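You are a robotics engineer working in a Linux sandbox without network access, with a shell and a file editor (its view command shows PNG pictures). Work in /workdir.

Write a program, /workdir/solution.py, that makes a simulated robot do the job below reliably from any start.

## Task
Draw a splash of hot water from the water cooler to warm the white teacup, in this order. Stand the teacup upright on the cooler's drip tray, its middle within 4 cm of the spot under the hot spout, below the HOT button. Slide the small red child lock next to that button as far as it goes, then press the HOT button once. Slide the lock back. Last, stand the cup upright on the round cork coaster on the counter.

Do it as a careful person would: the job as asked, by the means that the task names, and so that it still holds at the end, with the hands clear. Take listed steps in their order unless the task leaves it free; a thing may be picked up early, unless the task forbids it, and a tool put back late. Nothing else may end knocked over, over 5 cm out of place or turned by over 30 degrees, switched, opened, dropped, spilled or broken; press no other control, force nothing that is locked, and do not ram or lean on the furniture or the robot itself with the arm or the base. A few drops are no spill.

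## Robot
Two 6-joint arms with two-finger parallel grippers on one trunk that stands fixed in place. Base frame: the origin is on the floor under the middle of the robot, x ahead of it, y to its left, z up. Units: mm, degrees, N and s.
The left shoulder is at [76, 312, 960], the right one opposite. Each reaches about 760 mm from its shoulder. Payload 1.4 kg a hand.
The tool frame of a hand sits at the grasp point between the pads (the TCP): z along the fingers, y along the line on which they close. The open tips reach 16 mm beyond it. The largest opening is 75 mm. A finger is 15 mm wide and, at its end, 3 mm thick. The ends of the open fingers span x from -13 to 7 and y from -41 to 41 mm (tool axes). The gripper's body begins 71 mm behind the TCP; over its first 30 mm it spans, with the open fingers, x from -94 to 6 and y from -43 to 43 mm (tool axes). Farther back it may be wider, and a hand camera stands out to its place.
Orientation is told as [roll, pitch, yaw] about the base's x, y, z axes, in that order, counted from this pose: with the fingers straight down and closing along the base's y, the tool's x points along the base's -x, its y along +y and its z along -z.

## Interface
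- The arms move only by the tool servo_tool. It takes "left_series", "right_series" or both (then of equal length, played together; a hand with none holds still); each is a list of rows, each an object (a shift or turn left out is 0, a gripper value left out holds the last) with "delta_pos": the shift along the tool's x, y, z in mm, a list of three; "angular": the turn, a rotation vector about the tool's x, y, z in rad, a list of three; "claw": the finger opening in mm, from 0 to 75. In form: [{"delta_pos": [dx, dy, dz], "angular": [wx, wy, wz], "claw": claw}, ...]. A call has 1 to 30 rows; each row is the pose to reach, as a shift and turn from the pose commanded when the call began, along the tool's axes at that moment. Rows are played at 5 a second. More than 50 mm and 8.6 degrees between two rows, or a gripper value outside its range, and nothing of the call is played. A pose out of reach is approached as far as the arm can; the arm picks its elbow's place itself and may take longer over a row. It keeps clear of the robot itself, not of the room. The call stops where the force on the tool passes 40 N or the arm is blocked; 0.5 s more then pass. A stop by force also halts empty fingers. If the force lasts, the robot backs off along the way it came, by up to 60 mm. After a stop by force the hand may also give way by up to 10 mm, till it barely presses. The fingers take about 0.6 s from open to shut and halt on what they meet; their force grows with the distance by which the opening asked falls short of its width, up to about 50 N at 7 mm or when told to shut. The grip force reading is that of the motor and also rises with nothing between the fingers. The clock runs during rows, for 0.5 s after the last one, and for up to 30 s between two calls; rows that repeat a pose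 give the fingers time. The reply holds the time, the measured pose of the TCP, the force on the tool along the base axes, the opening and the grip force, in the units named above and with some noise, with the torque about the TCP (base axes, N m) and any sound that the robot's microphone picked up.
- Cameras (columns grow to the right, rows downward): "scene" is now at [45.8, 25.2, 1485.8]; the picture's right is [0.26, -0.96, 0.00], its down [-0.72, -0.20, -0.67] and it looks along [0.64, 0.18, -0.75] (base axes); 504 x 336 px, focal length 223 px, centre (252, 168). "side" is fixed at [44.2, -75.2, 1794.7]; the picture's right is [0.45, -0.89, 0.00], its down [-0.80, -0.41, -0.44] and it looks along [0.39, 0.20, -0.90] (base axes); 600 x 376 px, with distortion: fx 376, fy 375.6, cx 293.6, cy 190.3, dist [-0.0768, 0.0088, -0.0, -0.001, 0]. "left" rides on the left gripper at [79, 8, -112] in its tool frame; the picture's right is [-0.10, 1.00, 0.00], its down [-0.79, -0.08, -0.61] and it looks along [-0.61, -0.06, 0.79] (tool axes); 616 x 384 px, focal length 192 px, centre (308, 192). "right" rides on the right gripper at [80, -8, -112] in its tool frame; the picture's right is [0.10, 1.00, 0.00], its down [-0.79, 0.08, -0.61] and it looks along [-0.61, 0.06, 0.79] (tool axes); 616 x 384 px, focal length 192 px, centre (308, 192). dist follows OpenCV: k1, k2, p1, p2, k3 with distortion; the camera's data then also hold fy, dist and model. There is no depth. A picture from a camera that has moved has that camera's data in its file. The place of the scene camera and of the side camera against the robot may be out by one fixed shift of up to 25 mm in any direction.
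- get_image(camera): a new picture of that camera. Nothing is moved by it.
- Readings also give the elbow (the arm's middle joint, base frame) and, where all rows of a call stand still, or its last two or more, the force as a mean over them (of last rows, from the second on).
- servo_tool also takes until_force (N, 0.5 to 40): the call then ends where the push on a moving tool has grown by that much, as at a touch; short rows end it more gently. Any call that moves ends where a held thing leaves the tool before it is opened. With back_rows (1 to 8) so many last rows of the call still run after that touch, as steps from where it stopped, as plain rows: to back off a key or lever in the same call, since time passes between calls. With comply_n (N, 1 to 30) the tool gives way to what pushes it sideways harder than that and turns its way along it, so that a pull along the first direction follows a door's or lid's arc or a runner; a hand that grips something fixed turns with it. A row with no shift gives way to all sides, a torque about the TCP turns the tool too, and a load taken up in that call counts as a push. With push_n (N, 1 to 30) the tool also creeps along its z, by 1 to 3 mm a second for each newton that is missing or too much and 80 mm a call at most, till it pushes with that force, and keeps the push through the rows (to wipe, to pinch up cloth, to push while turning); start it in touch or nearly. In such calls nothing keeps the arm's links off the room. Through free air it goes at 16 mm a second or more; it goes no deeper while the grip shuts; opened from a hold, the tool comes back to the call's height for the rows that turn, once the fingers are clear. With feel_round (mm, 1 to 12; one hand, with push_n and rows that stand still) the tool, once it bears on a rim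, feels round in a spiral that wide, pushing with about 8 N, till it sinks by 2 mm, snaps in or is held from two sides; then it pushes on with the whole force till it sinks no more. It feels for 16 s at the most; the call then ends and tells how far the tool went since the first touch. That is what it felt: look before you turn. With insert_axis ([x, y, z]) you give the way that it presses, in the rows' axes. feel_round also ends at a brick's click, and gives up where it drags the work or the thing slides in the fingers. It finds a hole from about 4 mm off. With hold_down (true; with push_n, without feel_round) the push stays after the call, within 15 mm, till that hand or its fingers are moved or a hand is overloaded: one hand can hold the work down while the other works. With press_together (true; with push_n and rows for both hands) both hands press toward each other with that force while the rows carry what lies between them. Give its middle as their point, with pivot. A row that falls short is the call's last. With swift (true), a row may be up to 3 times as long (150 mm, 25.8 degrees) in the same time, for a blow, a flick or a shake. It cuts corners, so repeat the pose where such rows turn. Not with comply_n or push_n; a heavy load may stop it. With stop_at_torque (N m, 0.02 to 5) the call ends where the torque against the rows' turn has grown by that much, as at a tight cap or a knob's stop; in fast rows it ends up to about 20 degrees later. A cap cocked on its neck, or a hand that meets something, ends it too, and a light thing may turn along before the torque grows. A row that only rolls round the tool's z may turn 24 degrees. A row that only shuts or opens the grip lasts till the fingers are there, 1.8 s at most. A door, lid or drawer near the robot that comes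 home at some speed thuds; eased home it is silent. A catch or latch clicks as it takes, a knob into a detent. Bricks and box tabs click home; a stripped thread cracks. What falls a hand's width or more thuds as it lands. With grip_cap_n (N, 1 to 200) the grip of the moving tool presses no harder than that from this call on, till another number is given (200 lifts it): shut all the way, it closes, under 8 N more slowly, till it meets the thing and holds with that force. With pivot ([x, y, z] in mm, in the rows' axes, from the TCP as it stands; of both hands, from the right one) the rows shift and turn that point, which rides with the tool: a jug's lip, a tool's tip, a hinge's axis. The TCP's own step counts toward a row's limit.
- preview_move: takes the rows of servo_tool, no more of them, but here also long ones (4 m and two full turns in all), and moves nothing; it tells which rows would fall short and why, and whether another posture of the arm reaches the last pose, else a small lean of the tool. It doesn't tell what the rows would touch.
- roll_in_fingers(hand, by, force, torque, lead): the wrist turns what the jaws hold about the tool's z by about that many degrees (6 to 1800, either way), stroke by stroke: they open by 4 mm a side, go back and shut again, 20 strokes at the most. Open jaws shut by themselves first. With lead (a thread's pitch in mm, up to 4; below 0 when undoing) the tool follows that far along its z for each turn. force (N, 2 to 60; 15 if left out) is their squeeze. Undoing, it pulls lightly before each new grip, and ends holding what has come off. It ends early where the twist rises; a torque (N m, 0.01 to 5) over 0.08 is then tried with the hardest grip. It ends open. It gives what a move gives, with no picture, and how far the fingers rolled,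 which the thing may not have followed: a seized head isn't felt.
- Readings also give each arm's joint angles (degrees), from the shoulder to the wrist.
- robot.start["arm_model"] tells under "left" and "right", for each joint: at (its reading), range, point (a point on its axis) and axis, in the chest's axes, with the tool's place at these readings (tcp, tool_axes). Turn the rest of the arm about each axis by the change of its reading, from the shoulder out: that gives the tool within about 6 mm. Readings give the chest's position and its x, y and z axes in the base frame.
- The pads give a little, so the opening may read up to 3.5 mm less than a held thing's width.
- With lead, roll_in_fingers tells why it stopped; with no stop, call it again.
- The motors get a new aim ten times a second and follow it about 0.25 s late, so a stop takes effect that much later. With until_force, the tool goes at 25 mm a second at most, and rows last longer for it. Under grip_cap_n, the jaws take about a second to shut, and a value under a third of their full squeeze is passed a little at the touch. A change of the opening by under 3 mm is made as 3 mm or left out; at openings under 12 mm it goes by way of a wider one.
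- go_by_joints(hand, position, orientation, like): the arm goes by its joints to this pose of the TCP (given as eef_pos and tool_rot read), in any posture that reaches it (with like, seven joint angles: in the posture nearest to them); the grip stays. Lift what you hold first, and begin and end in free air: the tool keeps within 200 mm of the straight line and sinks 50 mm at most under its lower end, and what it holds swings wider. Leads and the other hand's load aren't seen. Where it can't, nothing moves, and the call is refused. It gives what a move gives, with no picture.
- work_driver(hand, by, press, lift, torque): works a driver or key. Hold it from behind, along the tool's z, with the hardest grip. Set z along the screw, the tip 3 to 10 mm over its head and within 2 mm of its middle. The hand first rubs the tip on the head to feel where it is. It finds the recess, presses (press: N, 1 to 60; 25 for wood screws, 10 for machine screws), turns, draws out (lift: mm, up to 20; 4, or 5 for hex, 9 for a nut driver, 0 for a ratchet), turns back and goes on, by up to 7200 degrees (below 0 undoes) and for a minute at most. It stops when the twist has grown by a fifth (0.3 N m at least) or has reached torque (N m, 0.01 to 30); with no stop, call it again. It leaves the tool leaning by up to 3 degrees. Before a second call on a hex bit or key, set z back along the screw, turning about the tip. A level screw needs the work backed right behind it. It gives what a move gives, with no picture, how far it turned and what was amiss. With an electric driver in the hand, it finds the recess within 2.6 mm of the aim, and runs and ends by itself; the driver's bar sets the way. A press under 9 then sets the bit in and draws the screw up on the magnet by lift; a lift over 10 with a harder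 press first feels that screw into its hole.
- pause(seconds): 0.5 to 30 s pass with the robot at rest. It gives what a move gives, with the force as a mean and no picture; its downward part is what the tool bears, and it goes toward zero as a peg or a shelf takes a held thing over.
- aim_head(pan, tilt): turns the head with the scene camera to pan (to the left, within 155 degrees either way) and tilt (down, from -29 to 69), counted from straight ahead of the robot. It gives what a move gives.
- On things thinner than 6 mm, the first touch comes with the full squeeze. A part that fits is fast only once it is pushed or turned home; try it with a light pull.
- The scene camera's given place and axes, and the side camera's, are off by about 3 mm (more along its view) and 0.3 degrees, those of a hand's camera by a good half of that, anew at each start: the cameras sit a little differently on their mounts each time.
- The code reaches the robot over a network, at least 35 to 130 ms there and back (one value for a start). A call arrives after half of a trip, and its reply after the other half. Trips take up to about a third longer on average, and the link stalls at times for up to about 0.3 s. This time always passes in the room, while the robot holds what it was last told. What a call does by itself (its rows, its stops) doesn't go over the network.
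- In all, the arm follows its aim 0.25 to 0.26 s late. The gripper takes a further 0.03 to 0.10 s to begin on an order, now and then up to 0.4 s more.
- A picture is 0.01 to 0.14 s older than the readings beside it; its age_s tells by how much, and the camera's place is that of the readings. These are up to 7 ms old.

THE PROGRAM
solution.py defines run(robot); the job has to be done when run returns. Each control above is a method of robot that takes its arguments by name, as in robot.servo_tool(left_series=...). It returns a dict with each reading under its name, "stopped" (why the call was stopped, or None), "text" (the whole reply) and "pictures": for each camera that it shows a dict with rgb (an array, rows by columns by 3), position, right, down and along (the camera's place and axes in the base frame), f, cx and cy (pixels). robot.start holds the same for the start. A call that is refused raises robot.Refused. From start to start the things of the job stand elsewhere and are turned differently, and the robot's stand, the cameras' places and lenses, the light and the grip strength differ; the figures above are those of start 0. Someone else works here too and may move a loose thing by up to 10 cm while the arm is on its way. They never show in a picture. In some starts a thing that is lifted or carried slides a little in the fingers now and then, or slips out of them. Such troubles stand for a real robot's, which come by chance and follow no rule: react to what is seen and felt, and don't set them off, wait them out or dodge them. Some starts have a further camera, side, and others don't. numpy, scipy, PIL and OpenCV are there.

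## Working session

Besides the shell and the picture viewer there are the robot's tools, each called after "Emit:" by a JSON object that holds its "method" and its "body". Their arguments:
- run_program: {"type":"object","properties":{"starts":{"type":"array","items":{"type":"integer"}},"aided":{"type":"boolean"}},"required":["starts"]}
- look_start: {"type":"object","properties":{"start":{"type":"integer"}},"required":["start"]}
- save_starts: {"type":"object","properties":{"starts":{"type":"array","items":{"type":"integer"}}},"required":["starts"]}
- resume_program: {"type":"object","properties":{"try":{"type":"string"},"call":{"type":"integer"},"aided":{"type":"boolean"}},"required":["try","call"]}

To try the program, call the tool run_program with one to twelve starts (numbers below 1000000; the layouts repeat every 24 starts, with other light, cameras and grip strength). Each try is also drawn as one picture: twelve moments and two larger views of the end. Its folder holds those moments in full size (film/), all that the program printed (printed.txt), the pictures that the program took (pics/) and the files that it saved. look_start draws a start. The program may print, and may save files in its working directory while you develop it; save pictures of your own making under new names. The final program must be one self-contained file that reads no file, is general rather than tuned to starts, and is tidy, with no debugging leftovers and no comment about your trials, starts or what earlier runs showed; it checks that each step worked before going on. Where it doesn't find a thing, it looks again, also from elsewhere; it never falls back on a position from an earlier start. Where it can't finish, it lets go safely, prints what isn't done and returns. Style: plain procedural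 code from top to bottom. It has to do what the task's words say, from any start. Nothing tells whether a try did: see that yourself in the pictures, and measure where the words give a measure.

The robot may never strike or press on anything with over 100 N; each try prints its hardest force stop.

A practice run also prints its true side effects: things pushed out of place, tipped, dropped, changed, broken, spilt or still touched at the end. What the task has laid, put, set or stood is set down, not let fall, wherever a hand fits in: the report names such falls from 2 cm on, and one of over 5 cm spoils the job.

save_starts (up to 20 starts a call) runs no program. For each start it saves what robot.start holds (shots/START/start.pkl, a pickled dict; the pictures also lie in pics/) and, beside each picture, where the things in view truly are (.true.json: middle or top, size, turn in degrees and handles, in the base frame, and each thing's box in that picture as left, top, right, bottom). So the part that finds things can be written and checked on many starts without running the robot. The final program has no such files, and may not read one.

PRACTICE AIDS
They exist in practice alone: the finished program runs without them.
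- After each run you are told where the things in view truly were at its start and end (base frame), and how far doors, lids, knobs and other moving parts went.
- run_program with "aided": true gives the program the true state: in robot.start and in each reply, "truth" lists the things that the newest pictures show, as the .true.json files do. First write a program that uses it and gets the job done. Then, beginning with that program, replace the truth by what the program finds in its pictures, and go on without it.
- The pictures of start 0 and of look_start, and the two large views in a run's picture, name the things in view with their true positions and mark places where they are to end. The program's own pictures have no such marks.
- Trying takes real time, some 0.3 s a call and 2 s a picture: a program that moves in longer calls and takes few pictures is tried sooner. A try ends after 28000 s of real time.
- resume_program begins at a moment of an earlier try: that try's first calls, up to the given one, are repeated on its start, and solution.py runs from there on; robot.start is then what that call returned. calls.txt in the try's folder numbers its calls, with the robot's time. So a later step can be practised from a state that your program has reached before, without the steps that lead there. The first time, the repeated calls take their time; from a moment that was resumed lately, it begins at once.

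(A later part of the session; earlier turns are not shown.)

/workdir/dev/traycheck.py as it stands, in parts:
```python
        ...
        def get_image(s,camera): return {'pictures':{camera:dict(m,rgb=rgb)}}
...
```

View /workdir/view/tray.png

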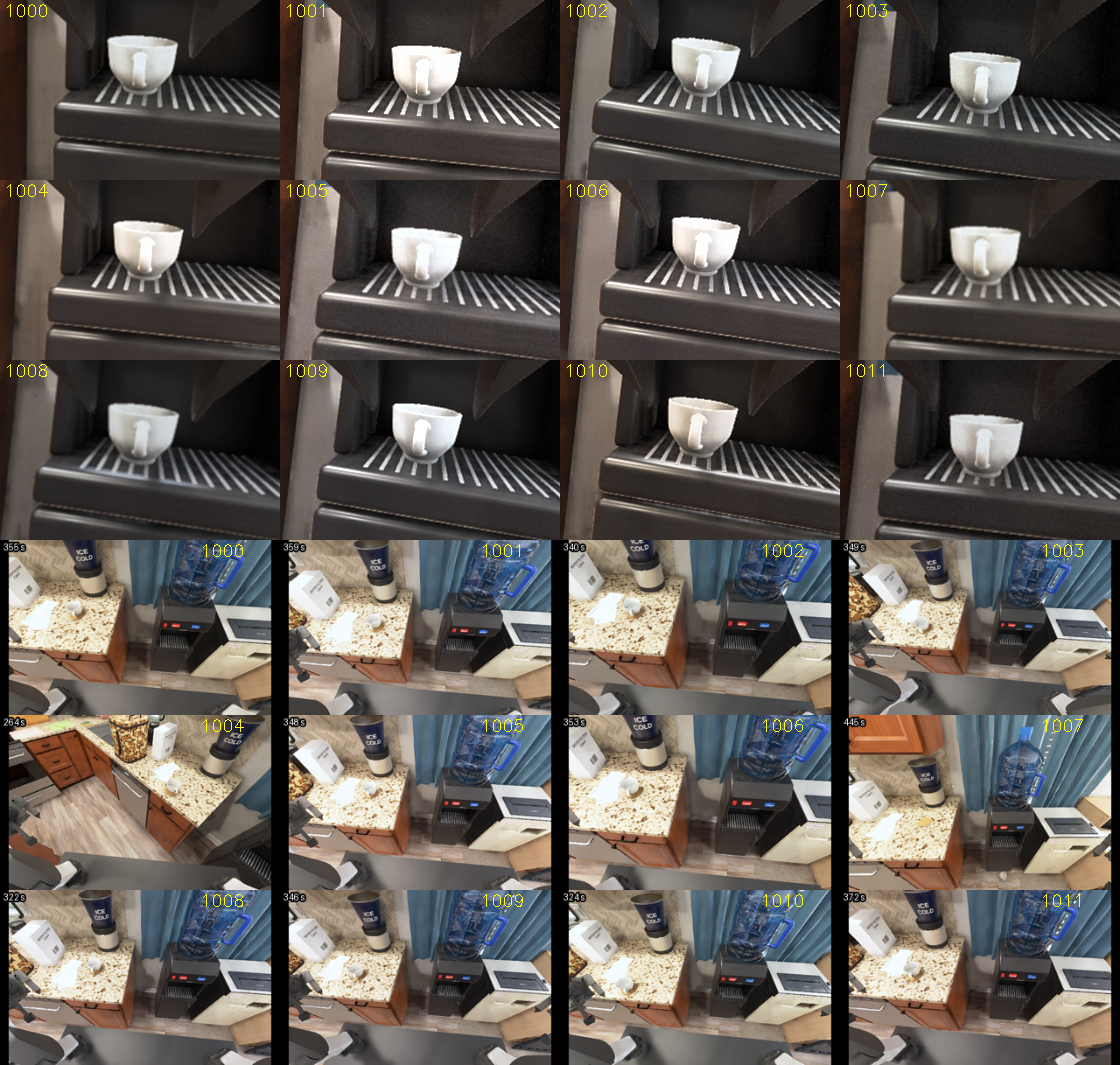

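Emit:
{"method": "run_program", "body": {"starts": [1012,1013,1014,1015,1016,1017,1018,1019,1020,1021,1022,1023], "aided": false}}

```text
start 1012: the program ran to its end; ended at 361 s after 306 calls; force stops 0; side effects: none; picture: runs/032_start1012/film.png
truly, at the start (base frame, mm): teacup middle [361.0, 267.0, 941.0], turned 94.0 degrees; tray under the hot spout top [585.0, -230.0, 600.0], turned -90.0 degrees; water cooler child lock middle [512.0, -165.0, 900.0], slid to -0.0 (shut 0.0, open 22.0); water cooler hot button middle [516.0, -230.0, 900.0], slid to -0.0 (shut 0.0, open 3.0); cork coaster middle [576.0, 243.0, 913.0], turned -52.0 degrees; water cooler cold button middle [516.0, -350.0, 900.0], slid to -0.0 (shut 0.0, open 3.0); dishwasher start button middle [316.0, 681.0, 815.0], slid to -0.0 (shut 0.0, open 3.0); water bill envelope middle [568.0, 550.0, 911.0], turned 20.0 degrees; dishwasher cancel button middle [316.0, 751.0, 815.0], slid to -0.0 (shut 0.0, open 3.0); end cabinet drawer middle [518.0, 379.0, 776.0], slid to 0.0 (shut 0.0, open 420.0); power bill envelope middle [598.0, 570.0, 914.0], turned -10.0 degrees; empty five-gallon jug middle [690.0, -300.0, 1242.0], turned 0.0 degrees
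truly, at the end (base frame, mm): teacup middle [569.0, 238.0, 947.0], turned 177.0 degrees; tray under the hot spout top [585.0, -230.0, 600.0], turned -90.0 degrees; water cooler child lock middle [512.0, -165.0, 900.0], slid to -0.0 (shut 0.0, open 22.0); water cooler hot button middle [516.0, -230.0, 900.0], slid to -0.0 (shut 0.0, open 3.0); cork coaster middle [576.0, 243.0, 913.0], turned -52.0 degrees; dishwasher start button middle [316.0, 681.0, 815.0], slid to -0.0 (shut 0.0, open 3.0); dishwasher cancel button middle [316.0, 751.0, 815.0], slid to -0.0 (shut 0.0, open 3.0); water cooler cold button middle [516.0, -350.0, 900.0], slid to -0.0 (shut 0.0, open 3.0); water bill envelope middle [568.0, 550.0, 911.0], turned 20.0 degrees; power bill envelope middle [598.0, 570.0, 914.0], turned -10.0 degrees; end cabinet drawer middle [518.0, 379.0, 776.0], slid to 0.0 (shut 0.0, open 420.0)
truly, parts that move: water cooler child lock slides from 0 (shut) to 22 (open) mm: -0 at the start, -0 to 22 on the way, -0 at the end; water cooler hot button slides from 0 (shut) to 3 (open) mm: -0 at the start, -0 to 3 on the way, -0 at the end; water cooler cold button slides from 0 (shut) to 3 (open) mm: -0 at the start, -0 to -0 on the way, -0 at the end; dishwasher start button slides from 0 (shut) to 3 (open) mm: -0 at the start, -0 to -0 on the way, -0 at the end; dishwasher cancel button slides from 0 (shut) to 3 (open) mm: -0 at the start, -0 to -0 on the way, -0 at the end; end cabinet drawer slides from 0 (shut) to 420 (open) mm: 0 at the start, 0 to 0 on the way, 0 at the end; water cooler door turns from 0 (shut) to 100 (open) degrees: 0 at the start, 0 to 0 on the way, 0 at the end
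Trouble: the fingers missed the cup.
Done: the cup stands on the coaster with its splash of hot water.

start 1013: the program ran to its end; ended at 339 s after 291 calls; force stops 0; side effects: none; picture: runs/032_start1013/film.png
truly, at the start (base frame, mm): teacup middle [478.0, 262.0, 941.0], turned -150.0 degrees; tray under the hot spout top [585.0, -180.0, 600.0], turned -90.0 degrees; water cooler child lock middle [512.0, -115.0, 900.0], slid to -0.0 (shut 0.0, open 22.0); water cooler hot button middle [516.0, -180.0, 900.0], slid to -0.0 (shut 0.0, open 3.0); cork coaster middle [490.0, 432.0, 913.0], turned 60.0 degrees; water cooler cold button middle [516.0, -300.0, 900.0], slid to -0.0 (shut 0.0, open 3.0); water bill envelope middle [441.0, 600.0, 911.0], turned 20.0 degrees; power bill envelope middle [471.0, 620.0, 914.0], turned -10.0 degrees; dishwasher start button middle [316.0, 731.0, 815.0], slid to -0.0 (shut 0.0, open 3.0); end cabinet drawer middle [518.0, 429.0, 776.0], slid to 0.0 (shut 0.0, open 420.0); dishwasher cancel button middle [316.0, 801.0, 815.0], slid to -0.0 (shut 0.0, open 3.0); empty five-gallon jug middle [690.0, -250.0, 1242.0], turned 0.0 degrees
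truly, at the end (base frame, mm): teacup middle [487.0, 429.0, 947.0], turned -154.0 degrees; tray under the hot spout top [585.0, -180.0, 600.0], turned -90.0 degrees; water cooler child lock middle [512.0, -115.0, 900.0], slid to -0.0 (shut 0.0, open 22.0); water cooler hot button middle [516.0, -180.0, 900.0], slid to -0.0 (shut 0.0, open 3.0); cork coaster middle [490.0, 432.0, 913.0], turned 60.0 degrees; water bill envelope middle [441.0, 600.0, 911.0], turned 20.0 degrees; power bill envelope middle [471.0, 620.0, 914.0], turned -10.0 degrees; dishwasher start button middle [316.0, 731.0, 815.0], slid to -0.0 (shut 0.0, open 3.0); dishwasher cancel button middle [316.0, 801.0, 815.0], slid to -0.0 (shut 0.0, open 3.0); water cooler cold button middle [516.0, -300.0, 900.0], slid to -0.0 (shut 0.0, open 3.0); end cabinet drawer middle [518.0, 429.0, 776.0], slid to 0.0 (shut 0.0, open 420.0)
truly, parts that move: water cooler child lock slides from 0 (shut) to 22 (open) mm: -0 at the start, -0 to 22 on the way, -0 at the end; water cooler hot button slides from 0 (shut) to 3 (open) mm: -0 at the start, -0 to 3 on the way, -0 at the end; water cooler cold button slides from 0 (shut) to 3 (open) mm: -0 at the start, -0 to -0 on the way, -0 at the end; dishwasher start button slides from 0 (shut) to 3 (open) mm: -0 at the start, -0 to -0 on the way, -0 at the end; end cabinet drawer slides from 0 (shut) to 420 (open) mm: 0 at the start, 0 to 0 on the way, 0 at the end; dishwasher cancel button slides from 0 (shut) to 3 (open) mm: -0 at the start, -0 to -0 on the way, -0 at the end; water cooler door turns from 0 (shut) to 100 (open) degrees: 0 at the start, 0 to 0 on the way, 0 at the end
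Done: the cup stands on the coaster with its splash of hot water.

start 1014: the program ran to its end; ended at 348 s after 287 calls; force stops 0; side effects: none; picture: runs/032_start1014/film.png
truly, at the start (base frame, mm): teacup middle [429.0, 207.0, 941.0], turned -81.0 degrees; tray under the hot spout top [585.0, -230.0, 600.0], turned -90.0 degrees; water cooler child lock middle [512.0, -165.0, 900.0], slid to -0.0 (shut 0.0, open 22.0); water cooler hot button middle [516.0, -230.0, 900.0], slid to -0.0 (shut 0.0, open 3.0); cork coaster middle [420.0, 417.0, 913.0], turned 134.0 degrees; dishwasher start button middle [316.0, 681.0, 815.0], slid to -0.0 (shut 0.0, open 3.0); water bill envelope middle [510.0, 583.0, 911.0], turned 20.0 degrees; power bill envelope middle [540.0, 603.0, 914.0], turned -10.0 degrees; dishwasher cancel button middle [316.0, 751.0, 815.0], slid to -0.0 (shut 0.0, open 3.0); end cabinet drawer middle [518.0, 379.0, 776.0], slid to 0.0 (shut 0.0, open 420.0); empty five-gallon jug middle [690.0, -300.0, 1242.0], turned 0.0 degrees
truly, at the end (base frame, mm): teacup middle [418.0, 415.0, 947.0], turned -163.0 degrees; tray under the hot spout top [585.0, -230.0, 600.0], turned -90.0 degrees; water cooler child lock middle [512.0, -165.0, 900.0], slid to -0.0 (shut 0.0, open 22.0); water cooler hot button middle [516.0, -230.0, 900.0], slid to -0.0 (shut 0.0, open 3.0); cork coaster middle [420.0, 417.0, 913.0], turned 134.0 degrees; dishwasher start button middle [316.0, 681.0, 815.0], slid to -0.0 (shut 0.0, open 3.0); water bill envelope middle [510.0, 583.0, 911.0], turned 20.0 degrees; water cooler cold button middle [516.0, -350.0, 900.0], slid to -0.0 (shut 0.0, open 3.0); power bill envelope middle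 [540.0, 603.0, 914.0], turned -10.0 degrees
truly, parts that move: water cooler child lock slides from 0 (shut) to 22 (open) mm: -0 at the start, -0 to 22 on the way, -0 at the end; water cooler hot button slides from 0 (shut) to 3 (open) mm: -0 at the start, -0 to 3 on the way, -0 at the end; dishwasher start button slides from 0 (shut) to 3 (open) mm: -0 at the start, -0 to -0 on the way, -0 at the end; dishwasher cancel button slides from 0 (shut) to 3 (open) mm: -0 at the start, -0 to -0 on the way, -0 at the end; end cabinet drawer slides from 0 (shut) to 420 (open) mm: 0 at the start, 0 to 0 on the way, 0 at the end; water cooler cold button slides from 0 (shut) to 3 (open) mm: -0 at the start, -0 to -0 on the way, -0 at the end; water cooler door turns from 0 (shut) to 100 (open) degrees: 0 at the start, 0 to 0 on the way, 0 at the end
Done: the cup stands on the coaster with its splash of hot water.

start 1015: the program ran to its end; ended at 343 s after 289 calls; force stops 0; side effects: none; picture: runs/032_start1015/film.png
truly, at the start (base frame, mm): teacup middle [389.0, 271.0, 941.0], turned 85.0 degrees; tray under the hot spout top [585.0, -180.0, 600.0], turned -90.0 degrees; water cooler child lock middle [512.0, -115.0, 900.0], slid to -0.0 (shut 0.0, open 22.0); water cooler hot button middle [516.0, -180.0, 900.0], slid to -0.0 (shut 0.0, open 3.0); cork coaster middle [406.0, 453.0, 913.0], turned 96.0 degrees; water cooler cold button middle [516.0, -300.0, 900.0], slid to -0.0 (shut 0.0, open 3.0); dishwasher start button middle [316.0, 731.0, 815.0], slid to -0.0 (shut 0.0, open 3.0); water bill envelope middle [570.0, 600.0, 911.0], turned 20.0 degrees; end cabinet drawer middle [518.0, 429.0, 776.0], slid to 0.0 (shut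 0.0, open 420.0); dishwasher cancel button middle [316.0, 801.0, 815.0], slid to -0.0 (shut 0.0, open 3.0); power bill envelope middle [600.0, 620.0, 914.0], turned -10.0 degrees; empty five-gallon jug middle [690.0, -250.0, 1242.0], turned 0.0 degrees
truly, at the end (base frame, mm): teacup middle [405.0, 451.0, 947.0], turned -156.0 degrees; tray under the hot spout top [585.0, -180.0, 600.0], turned -90.0 degrees; water cooler child lock middle [512.0, -115.0, 900.0], slid to -0.0 (shut 0.0, open 22.0); water cooler hot button middle [516.0, -180.0, 900.0], slid to -0.0 (shut 0.0, open 3.0); cork coaster middle [406.0, 453.0, 913.0], turned 96.0 degrees; dishwasher start button middle [316.0, 731.0, 815.0], slid to -0.0 (shut 0.0, open 3.0); dishwasher cancel button middle [316.0, 801.0, 815.0], slid to -0.0 (shut 0.0, open 3.0); water bill envelope middle [570.0, 600.0, 911.0], turned 20.0 degrees; water cooler cold button middle [516.0, -300.0, 900.0], slid to -0.0 (shut 0.0, open 3.0); end cabinet drawer middle [518.0, 429.0, 776.0], slid to 0.0 (shut 0.0, open 420.0); power bill envelope middle [600.0, 620.0, 914.0], turned -10.0 degrees
truly, parts that move: water cooler child lock slides from 0 (shut) to 22 (open) mm: -0 at the start, -0 to 22 on the way, -0 at the end; water cooler hot button slides from 0 (shut) to 3 (open) mm: -0 at the start, -0 to 3 on the way, -0 at the end; water cooler cold button slides from 0 (shut) to 3 (open) mm: -0 at the start, -0 to -0 on the way, -0 at the end; dishwasher start button slides from 0 (shut) to 3 (open) mm: -0 at the start, -0 to -0 on the way, -0 at the end; end cabinet drawer slides from 0 (shut) to 420 (open) mm: 0 at the start, 0 to 0 on the way, 0 at the end; dishwasher cancel button slides from 0 (shut)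 to 3 (open) mm: -0 at the start, -0 to -0 on the way, -0 at the end; water cooler door turns from 0 (shut) to 100 (open) degrees: 0 at the start, 0 to 0 on the way, 0 at the end
Done: the cup stands on the coaster with its splash of hot water.

start 1016: the program ran to its end; ended at 340 s after 287 calls; force stops 0; side effects: none; picture: runs/032_start1016/film.png
truly, at the start (base frame, mm): teacup middle [369.0, 308.0, 941.0], turned -73.0 degrees; tray under the hot spout top [585.0, -180.0, 600.0], turned -90.0 degrees; water cooler child lock middle [512.0, -115.0, 900.0], slid to -0.0 (shut 0.0, open 22.0); water cooler hot button middle [516.0, -180.0, 900.0], slid to -0.0 (shut 0.0, open 3.0); cork coaster middle [577.0, 420.0, 913.0], turned -92.0 degrees; water cooler cold button middle [516.0, -300.0, 900.0], slid to -0.0 (shut 0.0, open 3.0); dishwasher start button middle [316.0, 731.0, 815.0], slid to -0.0 (shut 0.0, open 3.0); water bill envelope middle [510.0, 663.0, 911.0], turned 20.0 degrees; end cabinet drawer middle [518.0, 429.0, 776.0], slid to 0.0 (shut 0.0, open 420.0); power bill envelope middle [540.0, 683.0, 914.0], turned -10.0 degrees; dishwasher cancel button middle [316.0, 801.0, 815.0], slid to -0.0 (shut 0.0, open 3.0); empty five-gallon jug middle [690.0, -250.0, 1242.0], turned 0.0 degrees
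truly, at the end (base frame, mm): teacup middle [563.0, 416.0, 947.0], turned -166.0 degrees; tray under the hot spout top [585.0, -180.0, 600.0], turned -90.0 degrees; water cooler child lock middle [512.0, -115.0, 900.0], slid to -0.0 (shut 0.0, open 22.0); water cooler hot button middle [516.0, -180.0, 900.0], slid to -0.0 (shut 0.0, open 3.0); cork coaster middle [577.0, 420.0, 913.0], turned -92.0 degrees; dishwasher start button middle [316.0, 731.0, 815.0], slid to -0.0 (shut 0.0, open 3.0); water bill envelope middle [510.0, 663.0, 911.0], turned 20.0 degrees; power bill envelope middle [540.0, 683.0, 914.0], turned -10.0 degrees; end cabinet drawer middle [518.0, 429.0, 776.0], slid to 0.0 (shut 0.0, open 420.0); water cooler cold button middle [516.0, -300.0, 900.0], slid to -0.0 (shut 0.0, open 3.0)
truly, parts that move: water cooler child lock slides from 0 (shut) to 22 (open) mm: -0 at the start, -0 to 22 on the way, -0 at the end; water cooler hot button slides from 0 (shut) to 3 (open) mm: -0 at the start, -0 to 3 on the way, -0 at the end; water cooler cold button slides from 0 (shut) to 3 (open) mm: -0 at the start, -0 to -0 on the way, -0 at the end; dishwasher start button slides from 0 (shut) to 3 (open) mm: -0 at the start, -0 to -0 on the way, -0 at the end; end cabinet drawer slides from 0 (shut) to 420 (open) mm: 0 at the start, 0 to 0 on the way, 0 at the end; dishwasher cancel button slides from 0 (shut) to 3 (open) mm: -0 at the start, -0 to -0 on the way, -0 at the end; water cooler door turns from 0 (shut) to 100 (open) degrees: 0 at the start, 0 to 0 on the way, 0 at the end
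Done: the cup stands on the coaster with its splash of hot water.

start 1017: the program ran to its end; ended at 396 s after 317 calls; force stops 0; side effects: none; picture: runs/032_start1017/film.png
truly, at the start (base frame, mm): teacup middle [355.0, 280.0, 941.0], turned 73.0 degrees; tray under the hot spout top [585.0, -180.0, 600.0], turned -90.0 degrees; water cooler child lock middle [512.0, -115.0, 900.0], slid to -0.0 (shut 0.0, open 22.0); water cooler hot button middle [516.0, -180.0, 900.0], slid to -0.0 (shut 0.0, open 3.0); cork coaster middle [527.0, 354.0, 913.0], turned -169.0 degrees; water cooler cold button middle [516.0, -300.0, 900.0], slid to -0.0 (shut 0.0, open 3.0); water bill envelope middle [510.0, 569.0, 911.0], turned 20.0 degrees; power bill envelope middle [540.0, 589.0, 914.0], turned -10.0 degrees; dishwasher start button middle [316.0, 731.0, 815.0], slid to -0.0 (shut 0.0, open 3.0); end cabinet drawer middle [518.0, 429.0, 776.0], slid to 0.0 (shut 0.0, open 420.0); dishwasher cancel button middle [316.0, 801.0, 815.0], slid to -0.0 (shut 0.0, open 3.0); empty five-gallon jug middle [690.0, -250.0, 1242.0], turned 0.0 degrees
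truly, at the end (base frame, mm): teacup middle [516.0, 353.0, 947.0], turned -168.0 degrees; tray under the hot spout top [585.0, -180.0, 600.0], turned -90.0 degrees; water cooler child lock middle [512.0, -115.0, 900.0], slid to -0.0 (shut 0.0, open 22.0); water cooler hot button middle [516.0, -180.0, 900.0], slid to -0.0 (shut 0.0, open 3.0); cork coaster middle [527.0, 354.0, 913.0], turned -169.0 degrees; dishwasher start button middle [316.0, 731.0, 815.0], slid to -0.0 (shut 0.0, open 3.0); water bill envelope middle [510.0, 569.0, 911.0], turned 20.0 degrees; power bill envelope middle [540.0, 589.0, 914.0], turned -10.0 degrees; water cooler cold button middle [516.0, -300.0, 900.0], slid to -0.0 (shut 0.0, open 3.0); end cabinet drawer middle [518.0, 429.0, 776.0], slid to 0.0 (shut 0.0, open 420.0)
truly, parts that move: water cooler child lock slides from 0 (shut) to 22 (open) mm: -0 at the start, -0 to 22 on the way, -0 at the end; water cooler hot button slides from 0 (shut) to 3 (open) mm: -0 at the start, -0 to 3 on the way, -0 at the end; water cooler cold button slides from 0 (shut) to 3 (open) mm: -0 at the start, -0 to -0 on the way, -0 at the end; dishwasher start button slides from 0 (shut) to 3 (open) mm: -0 at the start, -0 to -0 on the way, -0 at the end; end cabinet drawer slides from 0 (shut) to 420 (open) mm: 0 at the start, 0 to 0 on the way, 0 at the end; dishwasher cancel button slides from 0 (shut) to 3 (open) mm: -0 at the start, -0 to -0 on the way, -0 at the end; water cooler door turns from 0 (shut) to 100 (open) degrees: 0 at the start, 0 to 0 on the way, 0 at the end
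Done: the cup stands on the coaster with its splash of hot water.

start 1018: the program ran to its end; ended at 460 s after 372 calls; force stops 0; side effects: spilled 55 ml or g; teacup was dropped, not set down; something was spilt; picture: runs/032_start1018/film.png
truly, at the start (base frame, mm): teacup middle [522.0, 270.0, 941.0], turned 12.0 degrees; tray under the hot spout top [585.0, -180.0, 600.0], turned -90.0 degrees; water cooler child lock middle [512.0, -115.0, 900.0], slid to -0.0 (shut 0.0, open 22.0); water cooler hot button middle [516.0, -180.0, 900.0], slid to -0.0 (shut 0.0, open 3.0); cork coaster middle [398.0, 471.0, 913.0], turned 15.0 degrees; water cooler cold button middle [516.0, -300.0, 900.0], slid to -0.0 (shut 0.0, open 3.0); water bill envelope middle [510.0, 633.0, 911.0], turned 20.0 degrees; dishwasher start button middle [316.0, 731.0, 815.0], slid to -0.0 (shut 0.0, open 3.0); power bill envelope middle [540.0, 653.0, 914.0], turned -10.0 degrees; end cabinet drawer middle [518.0, 429.0, 776.0], slid to 0.0 (shut 0.0, open 420.0); dishwasher cancel button middle [316.0, 801.0, 815.0], slid to -0.0 (shut 0.0, open 3.0); empty five-gallon jug middle [690.0, -250.0, 1242.0], turned 0.0 degrees
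truly, at the end (base frame, mm): teacup middle [411.0, -180.0, 31.0], turned 167.0 degrees; tray under the hot spout top [585.0, -180.0, 600.0], turned -90.0 degrees; water cooler child lock middle [512.0, -115.0, 900.0], slid to -0.0 (shut 0.0, open 22.0); water cooler hot button middle [516.0, -180.0, 900.0], slid to -0.0 (shut 0.0, open 3.0); cork coaster middle [398.0, 471.0, 913.0], turned 15.0 degrees; dishwasher start button middle [316.0, 731.0, 815.0], slid to -0.0 (shut 0.0, open 3.0); water bill envelope middle [510.0, 633.0, 911.0], turned 20.0 degrees; power bill envelope middle [540.0, 653.0, 914.0], turned -10.0 degrees; water cooler cold button middle [516.0, -300.0, 900.0], slid to -0.0 (shut 0.0, open 3.0); end cabinet drawer middle [518.0, 429.0, 776.0], slid to 0.0 (shut 0.0, open 420.0)
truly, parts that move: water cooler child lock slides from 0 (shut) to 22 (open) mm: -0 at the start, -0 to 22 on the way, -0 at the end; water cooler hot button slides from 0 (shut) to 3 (open) mm: -0 at the start, -0 to 3 on the way, -0 at the end; water cooler cold button slides from 0 (shut) to 3 (open) mm: -0 at the start, -0 to -0 on the way, -0 at the end; dishwasher start button slides from 0 (shut) to 3 (open) mm: -0 at the start, -0 to -0 on the way, -0 at the end; end cabinet drawer slides from 0 (shut) to 420 (open) mm: 0 at the start, 0 to 0 on the way, 0 at the end; dishwasher cancel button slides from 0 (shut) to 3 (open) mm: -0 at the start, -0 to -0 on the way, -0 at the end; water cooler door turns from 0 (shut) to 100 (open) degrees: 0 at the start, 0 to 0 on the way, 0 at the end
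Trouble: the cup slipped out of the fingers.
Trouble: the right hand did not see the cup.
Trouble: the right hand did not see the cup.
Trouble: the right hand did not see the cup.
Trouble: the right hand did not see the cup.
Trouble: the right hand did not see the cup.
Not done: stand the cup on the coaster

start 1019: the program ran to its end; ended at 364 s after 295 calls; force stops 0; side effects: none; picture: runs/032_start1019/film.png
truly, at the start (base frame, mm): teacup middle [417.0, 390.0, 941.0], turned 13.0 degrees; tray under the hot spout top [585.0, -180.0, 600.0], turned -90.0 degrees; water cooler child lock middle [512.0, -115.0, 900.0], slid to -0.0 (shut 0.0, open 22.0); water cooler hot button middle [516.0, -180.0, 900.0], slid to -0.0 (shut 0.0, open 3.0); cork coaster middle [598.0, 512.0, 913.0], turned 84.0 degrees; water cooler cold button middle [516.0, -300.0, 900.0], slid to -0.0 (shut 0.0, open 3.0); dishwasher start button middle [316.0, 731.0, 815.0], slid to -0.0 (shut 0.0, open 3.0); water bill envelope middle [510.0, 678.0, 911.0], turned 20.0 degrees; end cabinet drawer middle [518.0, 429.0, 776.0], slid to 0.0 (shut 0.0, open 420.0); power bill envelope middle [540.0, 698.0, 914.0], turned -10.0 degrees; dishwasher cancel button middle [316.0, 801.0, 815.0], slid to -0.0 (shut 0.0, open 3.0); empty five-gallon jug middle [690.0, -250.0, 1242.0], turned 0.0 degrees
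truly, at the end (base frame, mm): teacup middle [593.0, 509.0, 947.0], turned -157.0 degrees; tray under the hot spout top [585.0, -180.0, 600.0], turned -90.0 degrees; water cooler child lock middle [512.0, -115.0, 900.0], slid to -0.0 (shut 0.0, open 22.0); water cooler hot button middle [516.0, -180.0, 900.0], slid to -0.0 (shut 0.0, open 3.0); cork coaster middle [598.0, 512.0, 913.0], turned 84.0 degrees; dishwasher start button middle [316.0, 731.0, 815.0], slid to -0.0 (shut 0.0, open 3.0); water bill envelope middle [510.0, 678.0, 911.0], turned 20.0 degrees; dishwasher cancel button middle [316.0, 801.0, 815.0], slid to -0.0 (shut 0.0, open 3.0); power bill envelope middle [540.0, 698.0, 914.0], turned -10.0 degrees; water cooler cold button middle [516.0, -300.0, 900.0], slid to -0.0 (shut 0.0, open 3.0); end cabinet drawer middle [518.0, 429.0, 776.0], slid to 0.0 (shut 0.0, open 420.0)
truly, parts that move: water cooler child lock slides from 0 (shut) to 22 (open) mm: -0 at the start, -0 to 22 on the way, -0 at the end; water cooler hot button slides from 0 (shut) to 3 (open) mm: -0 at the start, -0 to 3 on the way, -0 at the end; water cooler cold button slides from 0 (shut) to 3 (open) mm: -0 at the start, -0 to -0 on the way, -0 at the end; dishwasher start button slides from 0 (shut) to 3 (open) mm: -0 at the start, -0 to -0 on the way, -0 at the end; end cabinet drawer slides from 0 (shut) to 420 (open) mm: 0 at the start, 0 to 0 on the way, 0 at the end; dishwasher cancel button slides from 0 (shut) to 3 (open) mm: -0 at the start, -0 to -0 on the way, -0 at the end; water cooler door turns from 0 (shut) to 100 (open) degrees: 0 at the start, 0 to 0 on the way, 0 at the end
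Done: the cup stands on the coaster with its splash of hot water.

start 1020: the program ran to its end; ended at 379 s after 307 calls; force stops 0; side effects: none; picture: runs/032_start1020/film.png
truly, at the start (base frame, mm): teacup middle [344.0, 284.0, 941.0], turned 177.0 degrees; tray under the hot spout top [585.0, -180.0, 600.0], turned -90.0 degrees; water cooler child lock middle [512.0, -115.0, 900.0], slid to -0.0 (shut 0.0, open 22.0); water cooler hot button middle [516.0, -180.0, 900.0], slid to -0.0 (shut 0.0, open 3.0); cork coaster middle [501.0, 319.0, 913.0], turned 179.0 degrees; water cooler cold button middle [516.0, -300.0, 900.0], slid to -0.0 (shut 0.0, open 3.0); dishwasher start button middle [316.0, 731.0, 815.0], slid to -0.0 (shut 0.0, open 3.0); water bill envelope middle [558.0, 600.0, 911.0], turned 20.0 degrees; end cabinet drawer middle [518.0, 429.0, 776.0], slid to 0.0 (shut 0.0, open 420.0); power bill envelope middle [588.0, 620.0, 914.0], turned -10.0 degrees; dishwasher cancel button middle [316.0, 801.0, 815.0], slid to -0.0 (shut 0.0, open 3.0); empty five-gallon jug middle [690.0, -250.0, 1242.0], turned 0.0 degrees
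truly, at the end (base frame, mm): teacup middle [500.0, 320.0, 947.0], turned -179.0 degrees; tray under the hot spout top [585.0, -180.0, 600.0], turned -90.0 degrees; water cooler child lock middle [512.0, -115.0, 900.0], slid to -0.0 (shut 0.0, open 22.0); water cooler hot button middle [516.0, -180.0, 900.0], slid to -0.0 (shut 0.0, open 3.0); cork coaster middle [501.0, 319.0, 913.0], turned 179.0 degrees; dishwasher start button middle [316.0, 731.0, 815.0], slid to -0.0 (shut 0.0, open 3.0); water bill envelope middle [558.0, 600.0, 911.0], turned 20.0 degrees; water cooler cold button middle [516.0, -300.0, 900.0], slid to -0.0 (shut 0.0, open 3.0); power bill envelope middle [588.0, 620.0, 914.0], turned -10.0 degrees; end cabinet drawer middle [518.0, 429.0, 776.0], slid to 0.0 (shut 0.0, open 420.0)
truly, parts that move: water cooler child lock slides from 0 (shut) to 22 (open) mm: -0 at the start, -0 to 22 on the way, -0 at the end; water cooler hot button slides from 0 (shut) to 3 (open) mm: -0 at the start, -0 to 3 on the way, -0 at the end; water cooler cold button slides from 0 (shut) to 3 (open) mm: -0 at the start, -0 to -0 on the way, -0 at the end; dishwasher start button slides from 0 (shut) to 3 (open) mm: -0 at the start, -0 to -0 on the way, -0 at the end; end cabinet drawer slides from 0 (shut) to 420 (open) mm: 0 at the start, 0 to 0 on the way, 0 at the end; dishwasher cancel button slides from 0 (shut) to 3 (open) mm: -0 at the start, -0 to -0 on the way, -0 at the end; water cooler door turns from 0 (shut) to 100 (open) degrees: 0 at the start, 0 to 0 on the way, 0 at the end
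Trouble: the right hand did not see the cup.
Done: the cup stands on the coaster with its splash of hot water.

start 1021: the program ran to its end; ended at 356 s after 285 calls; force stops 0; side effects: none; picture: runs/032_start1021/film.png
truly, at the start (base frame, mm): teacup middle [559.0, 310.0, 941.0], turned 109.0 degrees; tray under the hot spout top [585.0, -180.0, 600.0], turned -90.0 degrees; water cooler child lock middle [512.0, -115.0, 900.0], slid to -0.0 (shut 0.0, open 22.0); water cooler hot button middle [516.0, -180.0, 900.0], slid to -0.0 (shut 0.0, open 3.0); cork coaster middle [427.0, 439.0, 913.0], turned -168.0 degrees; water cooler cold button middle [516.0, -300.0, 900.0], slid to -0.0 (shut 0.0, open 3.0); dishwasher start button middle [316.0, 731.0, 815.0], slid to -0.0 (shut 0.0, open 3.0); water bill envelope middle [552.0, 600.0, 911.0], turned 20.0 degrees; end cabinet drawer middle [518.0, 429.0, 776.0], slid to 0.0 (shut 0.0, open 420.0); power bill envelope middle [582.0, 620.0, 914.0], turned -10.0 degrees; dishwasher cancel button middle [316.0, 801.0, 815.0], slid to -0.0 (shut 0.0, open 3.0); empty five-gallon jug middle [690.0, -250.0, 1242.0], turned 0.0 degrees
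truly, at the end (base frame, mm): teacup middle [428.0, 434.0, 947.0], turned -154.0 degrees; tray under the hot spout top [585.0, -180.0, 600.0], turned -90.0 degrees; water cooler child lock middle [512.0, -115.0, 900.0], slid to -0.0 (shut 0.0, open 22.0); water cooler hot button middle [516.0, -180.0, 900.0], slid to -0.0 (shut 0.0, open 3.0); cork coaster middle [427.0, 439.0, 913.0], turned -168.0 degrees; dishwasher start button middle [316.0, 731.0, 815.0], slid to -0.0 (shut 0.0, open 3.0); water bill envelope middle [552.0, 600.0, 911.0], turned 20.0 degrees; dishwasher cancel button middle [316.0, 801.0, 815.0], slid to -0.0 (shut 0.0, open 3.0); water cooler cold button middle [516.0, -300.0, 900.0], slid to -0.0 (shut 0.0, open 3.0); power bill envelope middle [582.0, 620.0, 914.0], turned -10.0 degrees; end cabinet drawer middle [518.0, 429.0, 776.0], slid to 0.0 (shut 0.0, open 420.0)
truly, parts that move: water cooler child lock slides from 0 (shut) to 22 (open) mm: -0 at the start, -0 to 22 on the way, -0 at the end; water cooler hot button slides from 0 (shut) to 3 (open) mm: -0 at the start, -0 to 3 on the way, -0 at the end; water cooler cold button slides from 0 (shut) to 3 (open) mm: -0 at the start, -0 to -0 on the way, -0 at the end; dishwasher start button slides from 0 (shut) to 3 (open) mm: -0 at the start, -0 to -0 on the way, -0 at the end; end cabinet drawer slides from 0 (shut) to 420 (open) mm: 0 at the start, 0 to 0 on the way, 0 at the end; dishwasher cancel button slides from 0 (shut) to 3 (open) mm: -0 at the start, -0 to -0 on the way, -0 at the end; water cooler door turns from 0 (shut) to 100 (open) degrees: 0 at the start, 0 to 0 on the way, 0 at the end
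Done: the cup stands on the coaster with its splash of hot water.

start 1022: the program ran to its end; ended at 424 s after 336 calls; force stops 0; side effects: teacup tipped; teacup was dropped, not set down; picture: runs/032_start1022/film.png
truly, at the start (base frame, mm): teacup middle [385.0, 236.0, 941.0], turned 8.0 degrees; tray under the hot spout top [585.0, -180.0, 600.0], turned -90.0 degrees; water cooler child lock middle [512.0, -115.0, 900.0], slid to -0.0 (shut 0.0, open 22.0); water cooler hot button middle [516.0, -180.0, 900.0], slid to -0.0 (shut 0.0, open 3.0); cork coaster middle [491.0, 395.0, 913.0], turned -160.0 degrees; water cooler cold button middle [516.0, -300.0, 900.0], slid to -0.0 (shut 0.0, open 3.0); dishwasher start button middle [316.0, 731.0, 815.0], slid to -0.0 (shut 0.0, open 3.0); water bill envelope middle [554.0, 600.0, 911.0], turned 20.0 degrees; end cabinet drawer middle [518.0, 429.0, 776.0], slid to 0.0 (shut 0.0, open 420.0); power bill envelope middle [584.0, 620.0, 914.0], turned -10.0 degrees; dishwasher cancel button middle [316.0, 801.0, 815.0], slid to -0.0 (shut 0.0, open 3.0); empty five-gallon jug middle [690.0, -250.0, 1242.0], turned 0.0 degrees
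truly, at the end (base frame, mm): teacup middle [390.0, -621.0, 34.0], turned -4.0 degrees; tray under the hot spout top [585.0, -180.0, 600.0], turned -90.0 degrees; water cooler child lock middle [512.0, -115.0, 900.0], slid to -0.0 (shut 0.0, open 22.0); water cooler hot button middle [516.0, -180.0, 900.0], slid to -0.0 (shut 0.0, open 3.0); cork coaster middle [491.0, 395.0, 913.0], turned -160.0 degrees; water bill envelope middle [554.0, 600.0, 911.0], turned 20.0 degrees; water cooler cold button middle [516.0, -300.0, 900.0], slid to -0.0 (shut 0.0, open 3.0); power bill envelope middle [584.0, 620.0, 914.0], turned -10.0 degrees; end cabinet drawer middle [518.0, 429.0, 776.0], slid to 0.0 (shut 0.0, open 420.0)
truly, parts that move: water cooler child lock slides from 0 (shut) to 22 (open) mm: -0 at the start, -0 to -0 on the way, -0 at the end; water cooler hot button slides from 0 (shut) to 3 (open) mm: -0 at the start, -0 to -0 on the way, -0 at the end; water cooler cold button slides from 0 (shut) to 3 (open) mm: -0 at the start, -0 to -0 on the way, -0 at the end; dishwasher start button slides from 0 (shut) to 3 (open) mm: -0 at the start, -0 to -0 on the way, -0 at the end; end cabinet drawer slides from 0 (shut) to 420 (open) mm: 0 at the start, 0 to 0 on the way, 0 at the end; dishwasher cancel button slides from 0 (shut) to 3 (open) mm: -0 at the start, -0 to -0 on the way, -0 at the end
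Trouble: the cup slipped out of the fingers.
Trouble: the left hand did not see the cup.
Trouble: the left hand did not see the cup.
Trouble: the left hand did not see the cup.
Trouble: the left hand did not see the cup.
Trouble: the left hand did not see the cup.
Not done: stand the cup under the hot spout; slide the child lock open; press HOT; slide the child lock back; stand the cup on the coaster

start 1023: the program ran to its end; ended at 337 s after 290 calls; force stops 0; side effects: none; picture: runs/032_start1023/film.png
truly, at the start (base frame, mm): teacup middle [521.0, 282.0, 941.0], turned 10.0 degrees; tray under the hot spout top [585.0, -180.0, 600.0], turned -90.0 degrees; water cooler child lock middle [512.0, -115.0, 900.0], slid to -0.0 (shut 0.0, open 22.0); water cooler hot button middle [516.0, -180.0, 900.0], slid to -0.0 (shut 0.0, open 3.0); cork coaster middle [470.0, 513.0, 913.0], turned 85.0 degrees; water cooler cold button middle [516.0, -300.0, 900.0], slid to -0.0 (shut 0.0, open 3.0); dishwasher start button middle [316.0, 731.0, 815.0], slid to -0.0 (shut 0.0, open 3.0); water bill envelope middle [510.0, 681.0, 911.0], turned 20.0 degrees; end cabinet drawer middle [518.0, 429.0, 776.0], slid to 0.0 (shut 0.0, open 420.0); power bill envelope middle [540.0, 701.0, 914.0], turned -10.0 degrees; dishwasher cancel button middle [316.0, 801.0, 815.0], slid to -0.0 (shut 0.0, open 3.0); empty five-gallon jug middle [690.0, -250.0, 1242.0], turned 0.0 degrees
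truly, at the end (base frame, mm): teacup middle [468.0, 509.0, 947.0], turned -149.0 degrees; tray under the hot spout top [585.0, -180.0, 600.0], turned -90.0 degrees; water cooler child lock middle [512.0, -115.0, 900.0], slid to -0.0 (shut 0.0, open 22.0); water cooler hot button middle [516.0, -180.0, 900.0], slid to -0.0 (shut 0.0, open 3.0); cork coaster middle [470.0, 513.0, 913.0], turned 85.0 degrees; dishwasher start button middle [316.0, 731.0, 815.0], slid to -0.0 (shut 0.0, open 3.0); water bill envelope middle [510.0, 681.0, 911.0], turned 20.0 degrees; power bill envelope middle [540.0, 701.0, 914.0], turned -10.0 degrees; water cooler cold button middle [516.0, -300.0, 900.0], slid to -0.0 (shut 0.0, open 3.0); end cabinet drawer middle [518.0, 429.0, 776.0], slid to 0.0 (shut 0.0, open 420.0)
truly, parts that move: water cooler child lock slides from 0 (shut) to 22 (open) mm: -0 at the start, -0 to 22 on the way, -0 at the end; water cooler hot button slides from 0 (shut) to 3 (open) mm: -0 at the start, -0 to 3 on the way, -0 at the end; water cooler cold button slides from 0 (shut) to 3 (open) mm: -0 at the start, -0 to -0 on the way, -0 at the end; dishwasher start button slides from 0 (shut) to 3 (open) mm: -0 at the start, -0 to -0 on the way, -0 at the end; end cabinet drawer slides from 0 (shut) to 420 (open) mm: 0 at the start, 0 to 0 on the way, 0 at the end; dishwasher cancel button slides from 0 (shut) to 3 (open) mm: -0 at the start, -0 to -0 on the way, -0 at the end; water cooler door turns from 0 (shut) to 100 (open) degrees: 0 at the start, 0 to 0 on the way, 0 at the end
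Done: the cup stands on the coaster with its splash of hot water.
```

```bash
cd /workdir; cmp solution.py dev/final_v1.py; for r in 032_start1018 032_start1022; do python - $r <<'E'
import sys,glob,json
r='runs/'+sys.argv[1]
L=[l.split() for l in open(r+'/calls.txt') if l[0].isdigit()]
js=[j for j in sorted(glob.glob(r+'/pics/*.json')) if '/000_' not in j]
im=[l for l in L if l[3]=='get_image']
print(r)
for l,j in list(zip(im,js))[:24]:
    print(' ',l[0],l[1],j.split('/')[-1][:-5],[round(x) for x in json.load(open(j))['position']],end=';')
print()
E
done
```

```text
runs/032_start1018
  7 10.8 009_scene [44, 8, 1480];  13 18.9 016_right [254, -220, 1040];  20 27.3 024_scene [44, 8, 1480];  24 33.6 029_left [381, 297, 1124];  27 37.1 032_left [375, 200, 1114];  30 41.6 036_left [409, 167, 1080];  53 71.8 063_left [274, 303, 1146];  61 88.0 074_right [298, 87, 1043];  64 90.3 078_right [290, 94, 1048];  78 113.7 095_right [278, -188, 684];  80 115.0 098_right [296, -187, 671];  82 117.0 100_right [382, -186, 674];  97 132.2 117_right [340, -187, 697];  103 141.1 124_right [326, -125, 913];  134 169.5 158_right [328, -124, 910];  137 171.8 162_right [326, -125, 908];  151 186.8 177_right [324, -125, 906];  182 215.0 211_right [323, -126, 907];  189 224.5 219_scene [44, 8, 1480];  198 238.0 229_right [337, -188, 694];  222 270.0 255_scene [31, 36, 1474];  231 283.0 264_right [335, -189, 695];  233 284.7 267_right [337, -180, 700];  235 286.4 269_right [337, -193, 702];
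runs/032_start1022
  7 10.6 008_scene [44, 8, 1480];  13 18.6 015_right [269, -251, 1034];  20 26.7 023_scene [44, 8, 1480];  25 33.9 029_left [288, 256, 1147];  28 40.2 033_left [284, 136, 1098];  51 69.5 060_left [275, 290, 1147];  60 86.0 072_right [290, 63, 1042];  83 118.8 100_scene [31, 36, 1474];  86 122.3 103_scene [28, -52, 1480];  89 126.1 106_scene [20, 66, 1483];  92 130.3 109_scene [-7, -84, 1483];  95 133.4 112_scene [60, 0, 1504];  98 136.4 115_scene [44, 8, 1480];  105 145.6 123_scene [31, 36, 1474];  108 149.0 126_scene [28, -52, 1480];  111 152.8 129_scene [20, 66, 1483];  114 156.9 132_scene [-7, -84, 1483];  117 160.0 135_scene [60, 0, 1504];  120 164.1 138_left [448, 481, 1069];  122 165.7 140_left [442, 490, 1071];  124 167.4 142_left [450, 475, 1072];  126 168.9 145_left [440, 499, 1078];  129 171.7 148_left [455, 465, 1072];  140 187.4 160_scene [28, -52, 1480];
```

View /workdir/runs/032_start1022/film.png

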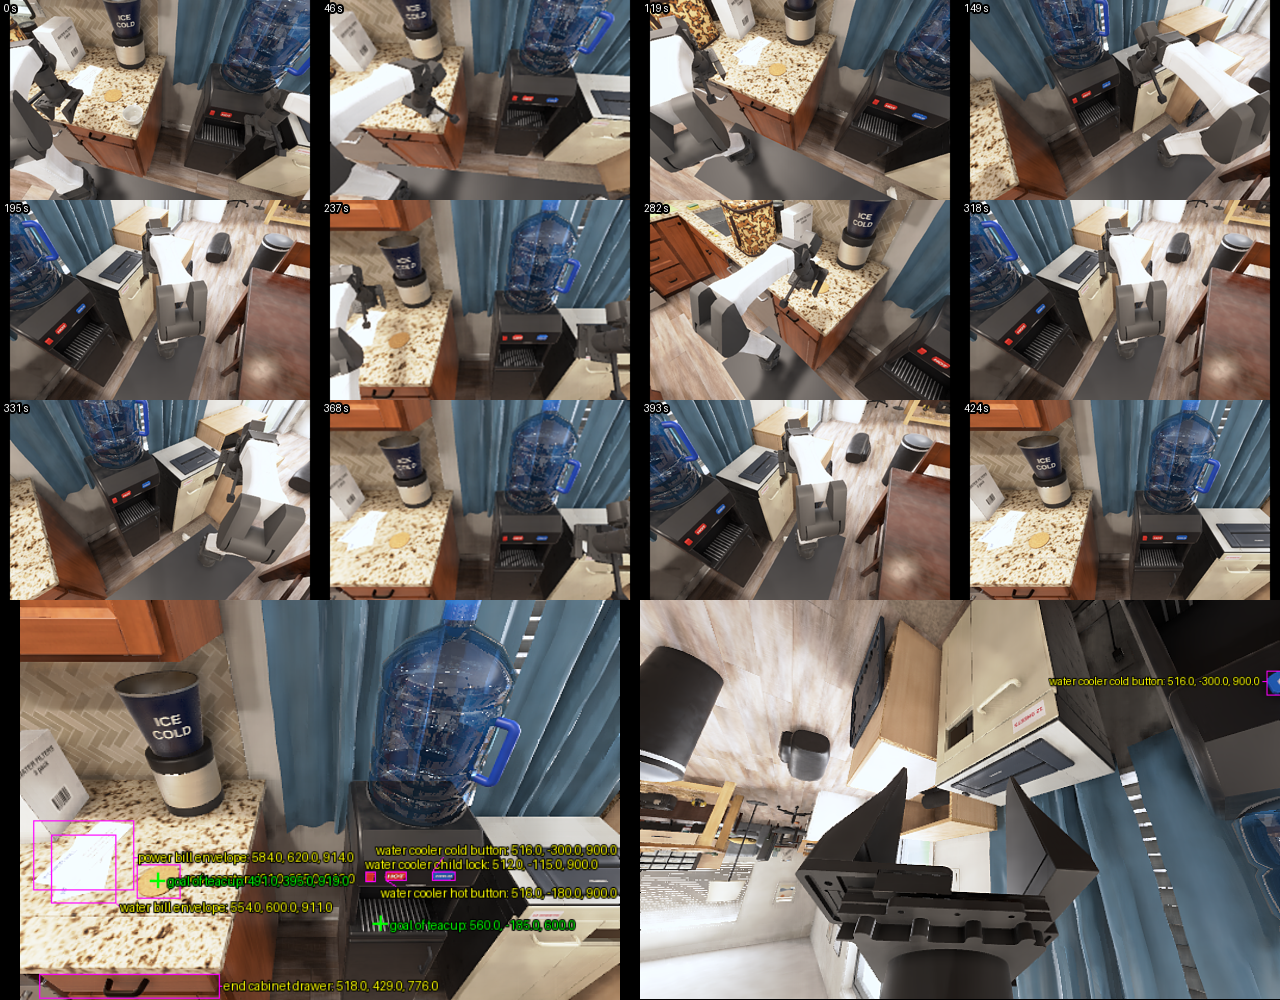

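```bash
cd /workdir && python - <<'E'
for r,a,b in (('032_start1018',198,214),('032_start1022',60,76),('026_start1007',197,213)):
    L=[l.split() for l in open('runs/'+r+'/calls.txt') if l[0].isdigit()]
    t={int(l[0]):float(l[1]) for l in L}
    print(r,' '.join(f"{i}:{t[i]-t[i-1]:.1f}" for i in range(a,b)))
E
ls runs/032_start1018/film; cat > dev/slips.py <<'E'
import glob,pickle,numpy as np
# every handle grasp in logged aided runs: depth of the hold and how the opening and cup offset behave while carried
from scipy.spatial.transform import Rotation as R
rows=[]
for run in sorted(glob.glob('runs/01[5-7]*')+glob.glob('runs/025*')):
    try: C=pickle.load(open(run+'/calls.pkl','rb'))
    except Exception: continue
    cur=None
    for c in C:
        if c['name']!='servo_tool': continue
        h=[k for k in c['kw'] if 'series' in k][0].split('_')[0];r=c['rep']
        T={x['name']:x for x in r.get('truth',[])}.get('teacup')
        if 'close_on_cup' in c['tag'] and r[h+'_opening']>1:
            cur=dict(run=run[5:],kind='handle' if 'take_handle' in c['tag'] else 'rim',o=[r[h+'_opening']],g=r[h+'_grip_force'],tilt=[T['tilt']] if T else [0],h=h);rows.append(cur)
        elif cur and h==cur['h']:
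            if 'feel' in c['tag'] or c['tag'].endswith('grip'): cur=None;continue
            cur['o'].append(r[h+'_opening']); 
            if T: cur['tilt'].append(T['tilt'])
            if r[h+'_opening']<1: cur=None
H=[x for x in rows if x['kind']=='handle'];print(len(H),'handle holds',len(rows)-len(H),'rim holds')
print('grip N',np.percentile([x['g'] for x in H],[0,10,50,90,100]).round(),'opening',np.percentile([x['o'][0] for x in H],[0,10,50,90,100]))
print('max tilt',np.percentile([max(x['tilt']) for x in H],[50,90,95]))
for x in rows:
    if max(x['tilt'])>10 or min(x['o'])<x['o'][0]-1.5: print(x['run'],x['kind'],x['g'],x['o'],x['tilt'])
E
python dev/slips.py
```

```text
032_start1018 198:0.1 199:2.2 200:1.4 201:0.8 202:1.0 203:1.8 204:1.4 205:1.5 206:1.0 207:0.8 208:1.8 209:1.6 210:0.8 211:1.6 212:1.0 213:1.4
032_start1022 60:0.2 61:2.4 62:1.8 63:0.8 64:1.1 65:0.8 66:1.8 67:1.5 68:1.2 69:1.0 70:0.9 71:3.2 72:1.7 73:0.8 74:1.6 75:1.2
026_start1007 197:0.1 198:2.2 199:1.4 200:0.8 201:1.0 202:0.8 203:1.8 204:1.3 205:1.4 206:1.0 207:0.7 208:1.6 209:0.9 210:1.6 211:0.8 212:1.5
00_0s.png
01_16s.png
02_56s.png
03_79s.png
04_100s.png
05_145s.png
06_180s.png
07_237s.png
08_285s.png
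09_344s.png
10_426s.png
11_460s.png
101 handle holds 34 rim holds
grip N [50. 50. 53. 60. 61.] opening [10.6 10.8 10.9 12.2 16.3]
max tilt [ 4.  9. 10.]
015_start83 handle 50.2 [12.9, 12.9, 10.9, 10.9, 10.9, 10.9, 10.9, 10.9, 10.9] [0, 3, 7, 4, 3, 3, 2, 3, 4]
015_start83 handle 49.9 [10.9, 10.9, 10.9, 10.9, 10.9, 10.9, 10.9, 10.9, 10.9, 10.9, 10.9, 10.9] [0, 3, 4, 1, 5, 11, 7, 7, 8, 8, 8, 8]
016_start87 handle 57.9 [12.9, 10.8, 10.8, 10.8, 10.8, 10.8, 10.8, 10.8, 10.8] [0, 2, 3, 1, 2, 1, 1, 1, 2]
016_start95 handle 57.0 [11.0, 11.0, 0.0] [2, 2, 0]
016_start95 handle 56.8 [11.0, 11.0, 11.0, 0.0] [1, 3, 3, 58]
017_start100 handle 58.3 [12.7, 10.8, 10.8, 10.8, 10.8, 10.8, 10.8] [2, 2, 3, 4, 3, 3, 3]
017_start101 handle 52.9 [13.3, 10.8, 10.8, 10.8, 10.8, 10.8, 10.8] [3, 9, 9, 10, 8, 6, 6]
017_start102 rim 51.6 [4.6, 4.6, 4.6, 8.6, 4.0, 4.0] [3, 3, 3, 14, 3, 2]
017_start116 handle 59.9 [11.0, 11.0, 11.0, 11.0, 0.0] [3, 5, 4, 3, 51]
017_start97 handle 52.0 [15.7, 15.7, 15.7, 15.7, 15.7, 15.7, 15.4, 10.8, 10.8, 10.8, 10.8, 10.8] [0, 3, 2, 2, 2, 2, 2, 15, 16, 17, 18, 17]
017_start97 handle 52.0 [10.8, 10.8, 10.8, 10.8, 10.8, 10.8, 10.8, 10.8, 10.8, 10.8] [8, 11, 10, 9, 35, 35, 35, 35, 35, 34]
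025_start156 handle 54.8 [14.0, 13.5, 10.9, 10.9, 10.9, 10.9, 10.9, 10.9, 10.9, 10.9, 10.9] [0, 1, 3, 1, 0, 2, 2, 2, 2, 2, 2]
025_start157 handle 53.2 [15.1, 10.8, 10.8, 10.8, 10.8, 10.8, 10.8, 10.8, 10.8, 10.8, 10.8] [0, 4, 5, 4, 0, 2, 2, 2, 2, 2, 2]
```

```bash
cd /workdir && cat > solution.py <<'E'
import numpy as np
from scipy.spatial.transform import Rotation
def run(robot):
    s = robot.start
    A = Rotation.from_euler("xyz", s["right_tool_rot"], degrees=True).as_matrix() @ np.diag([-1., 1, -1])
    for name, v in (('back', [-1, 0, 0]), ('up', [0, 0, 1]), ('side', [0, -1, 0])):
        d = A.T @ np.array(v, float) * 45
        rows = [{"delta_pos": (d * k).tolist()} for k in [1, 2, 2, 1, 0, 0] * 4]
        r = robot.servo_tool(right_series=rows)
        t = [t for t in robot.get_image(camera='right').get('truth', []) if t['name'] == 'teacup']
        print(name, r['right_opening'], r['stopped'], np.round(r['right_eef_pos']), [(x['centre'], x['tilt']) for x in t])
E
```

```text
(no output)
```

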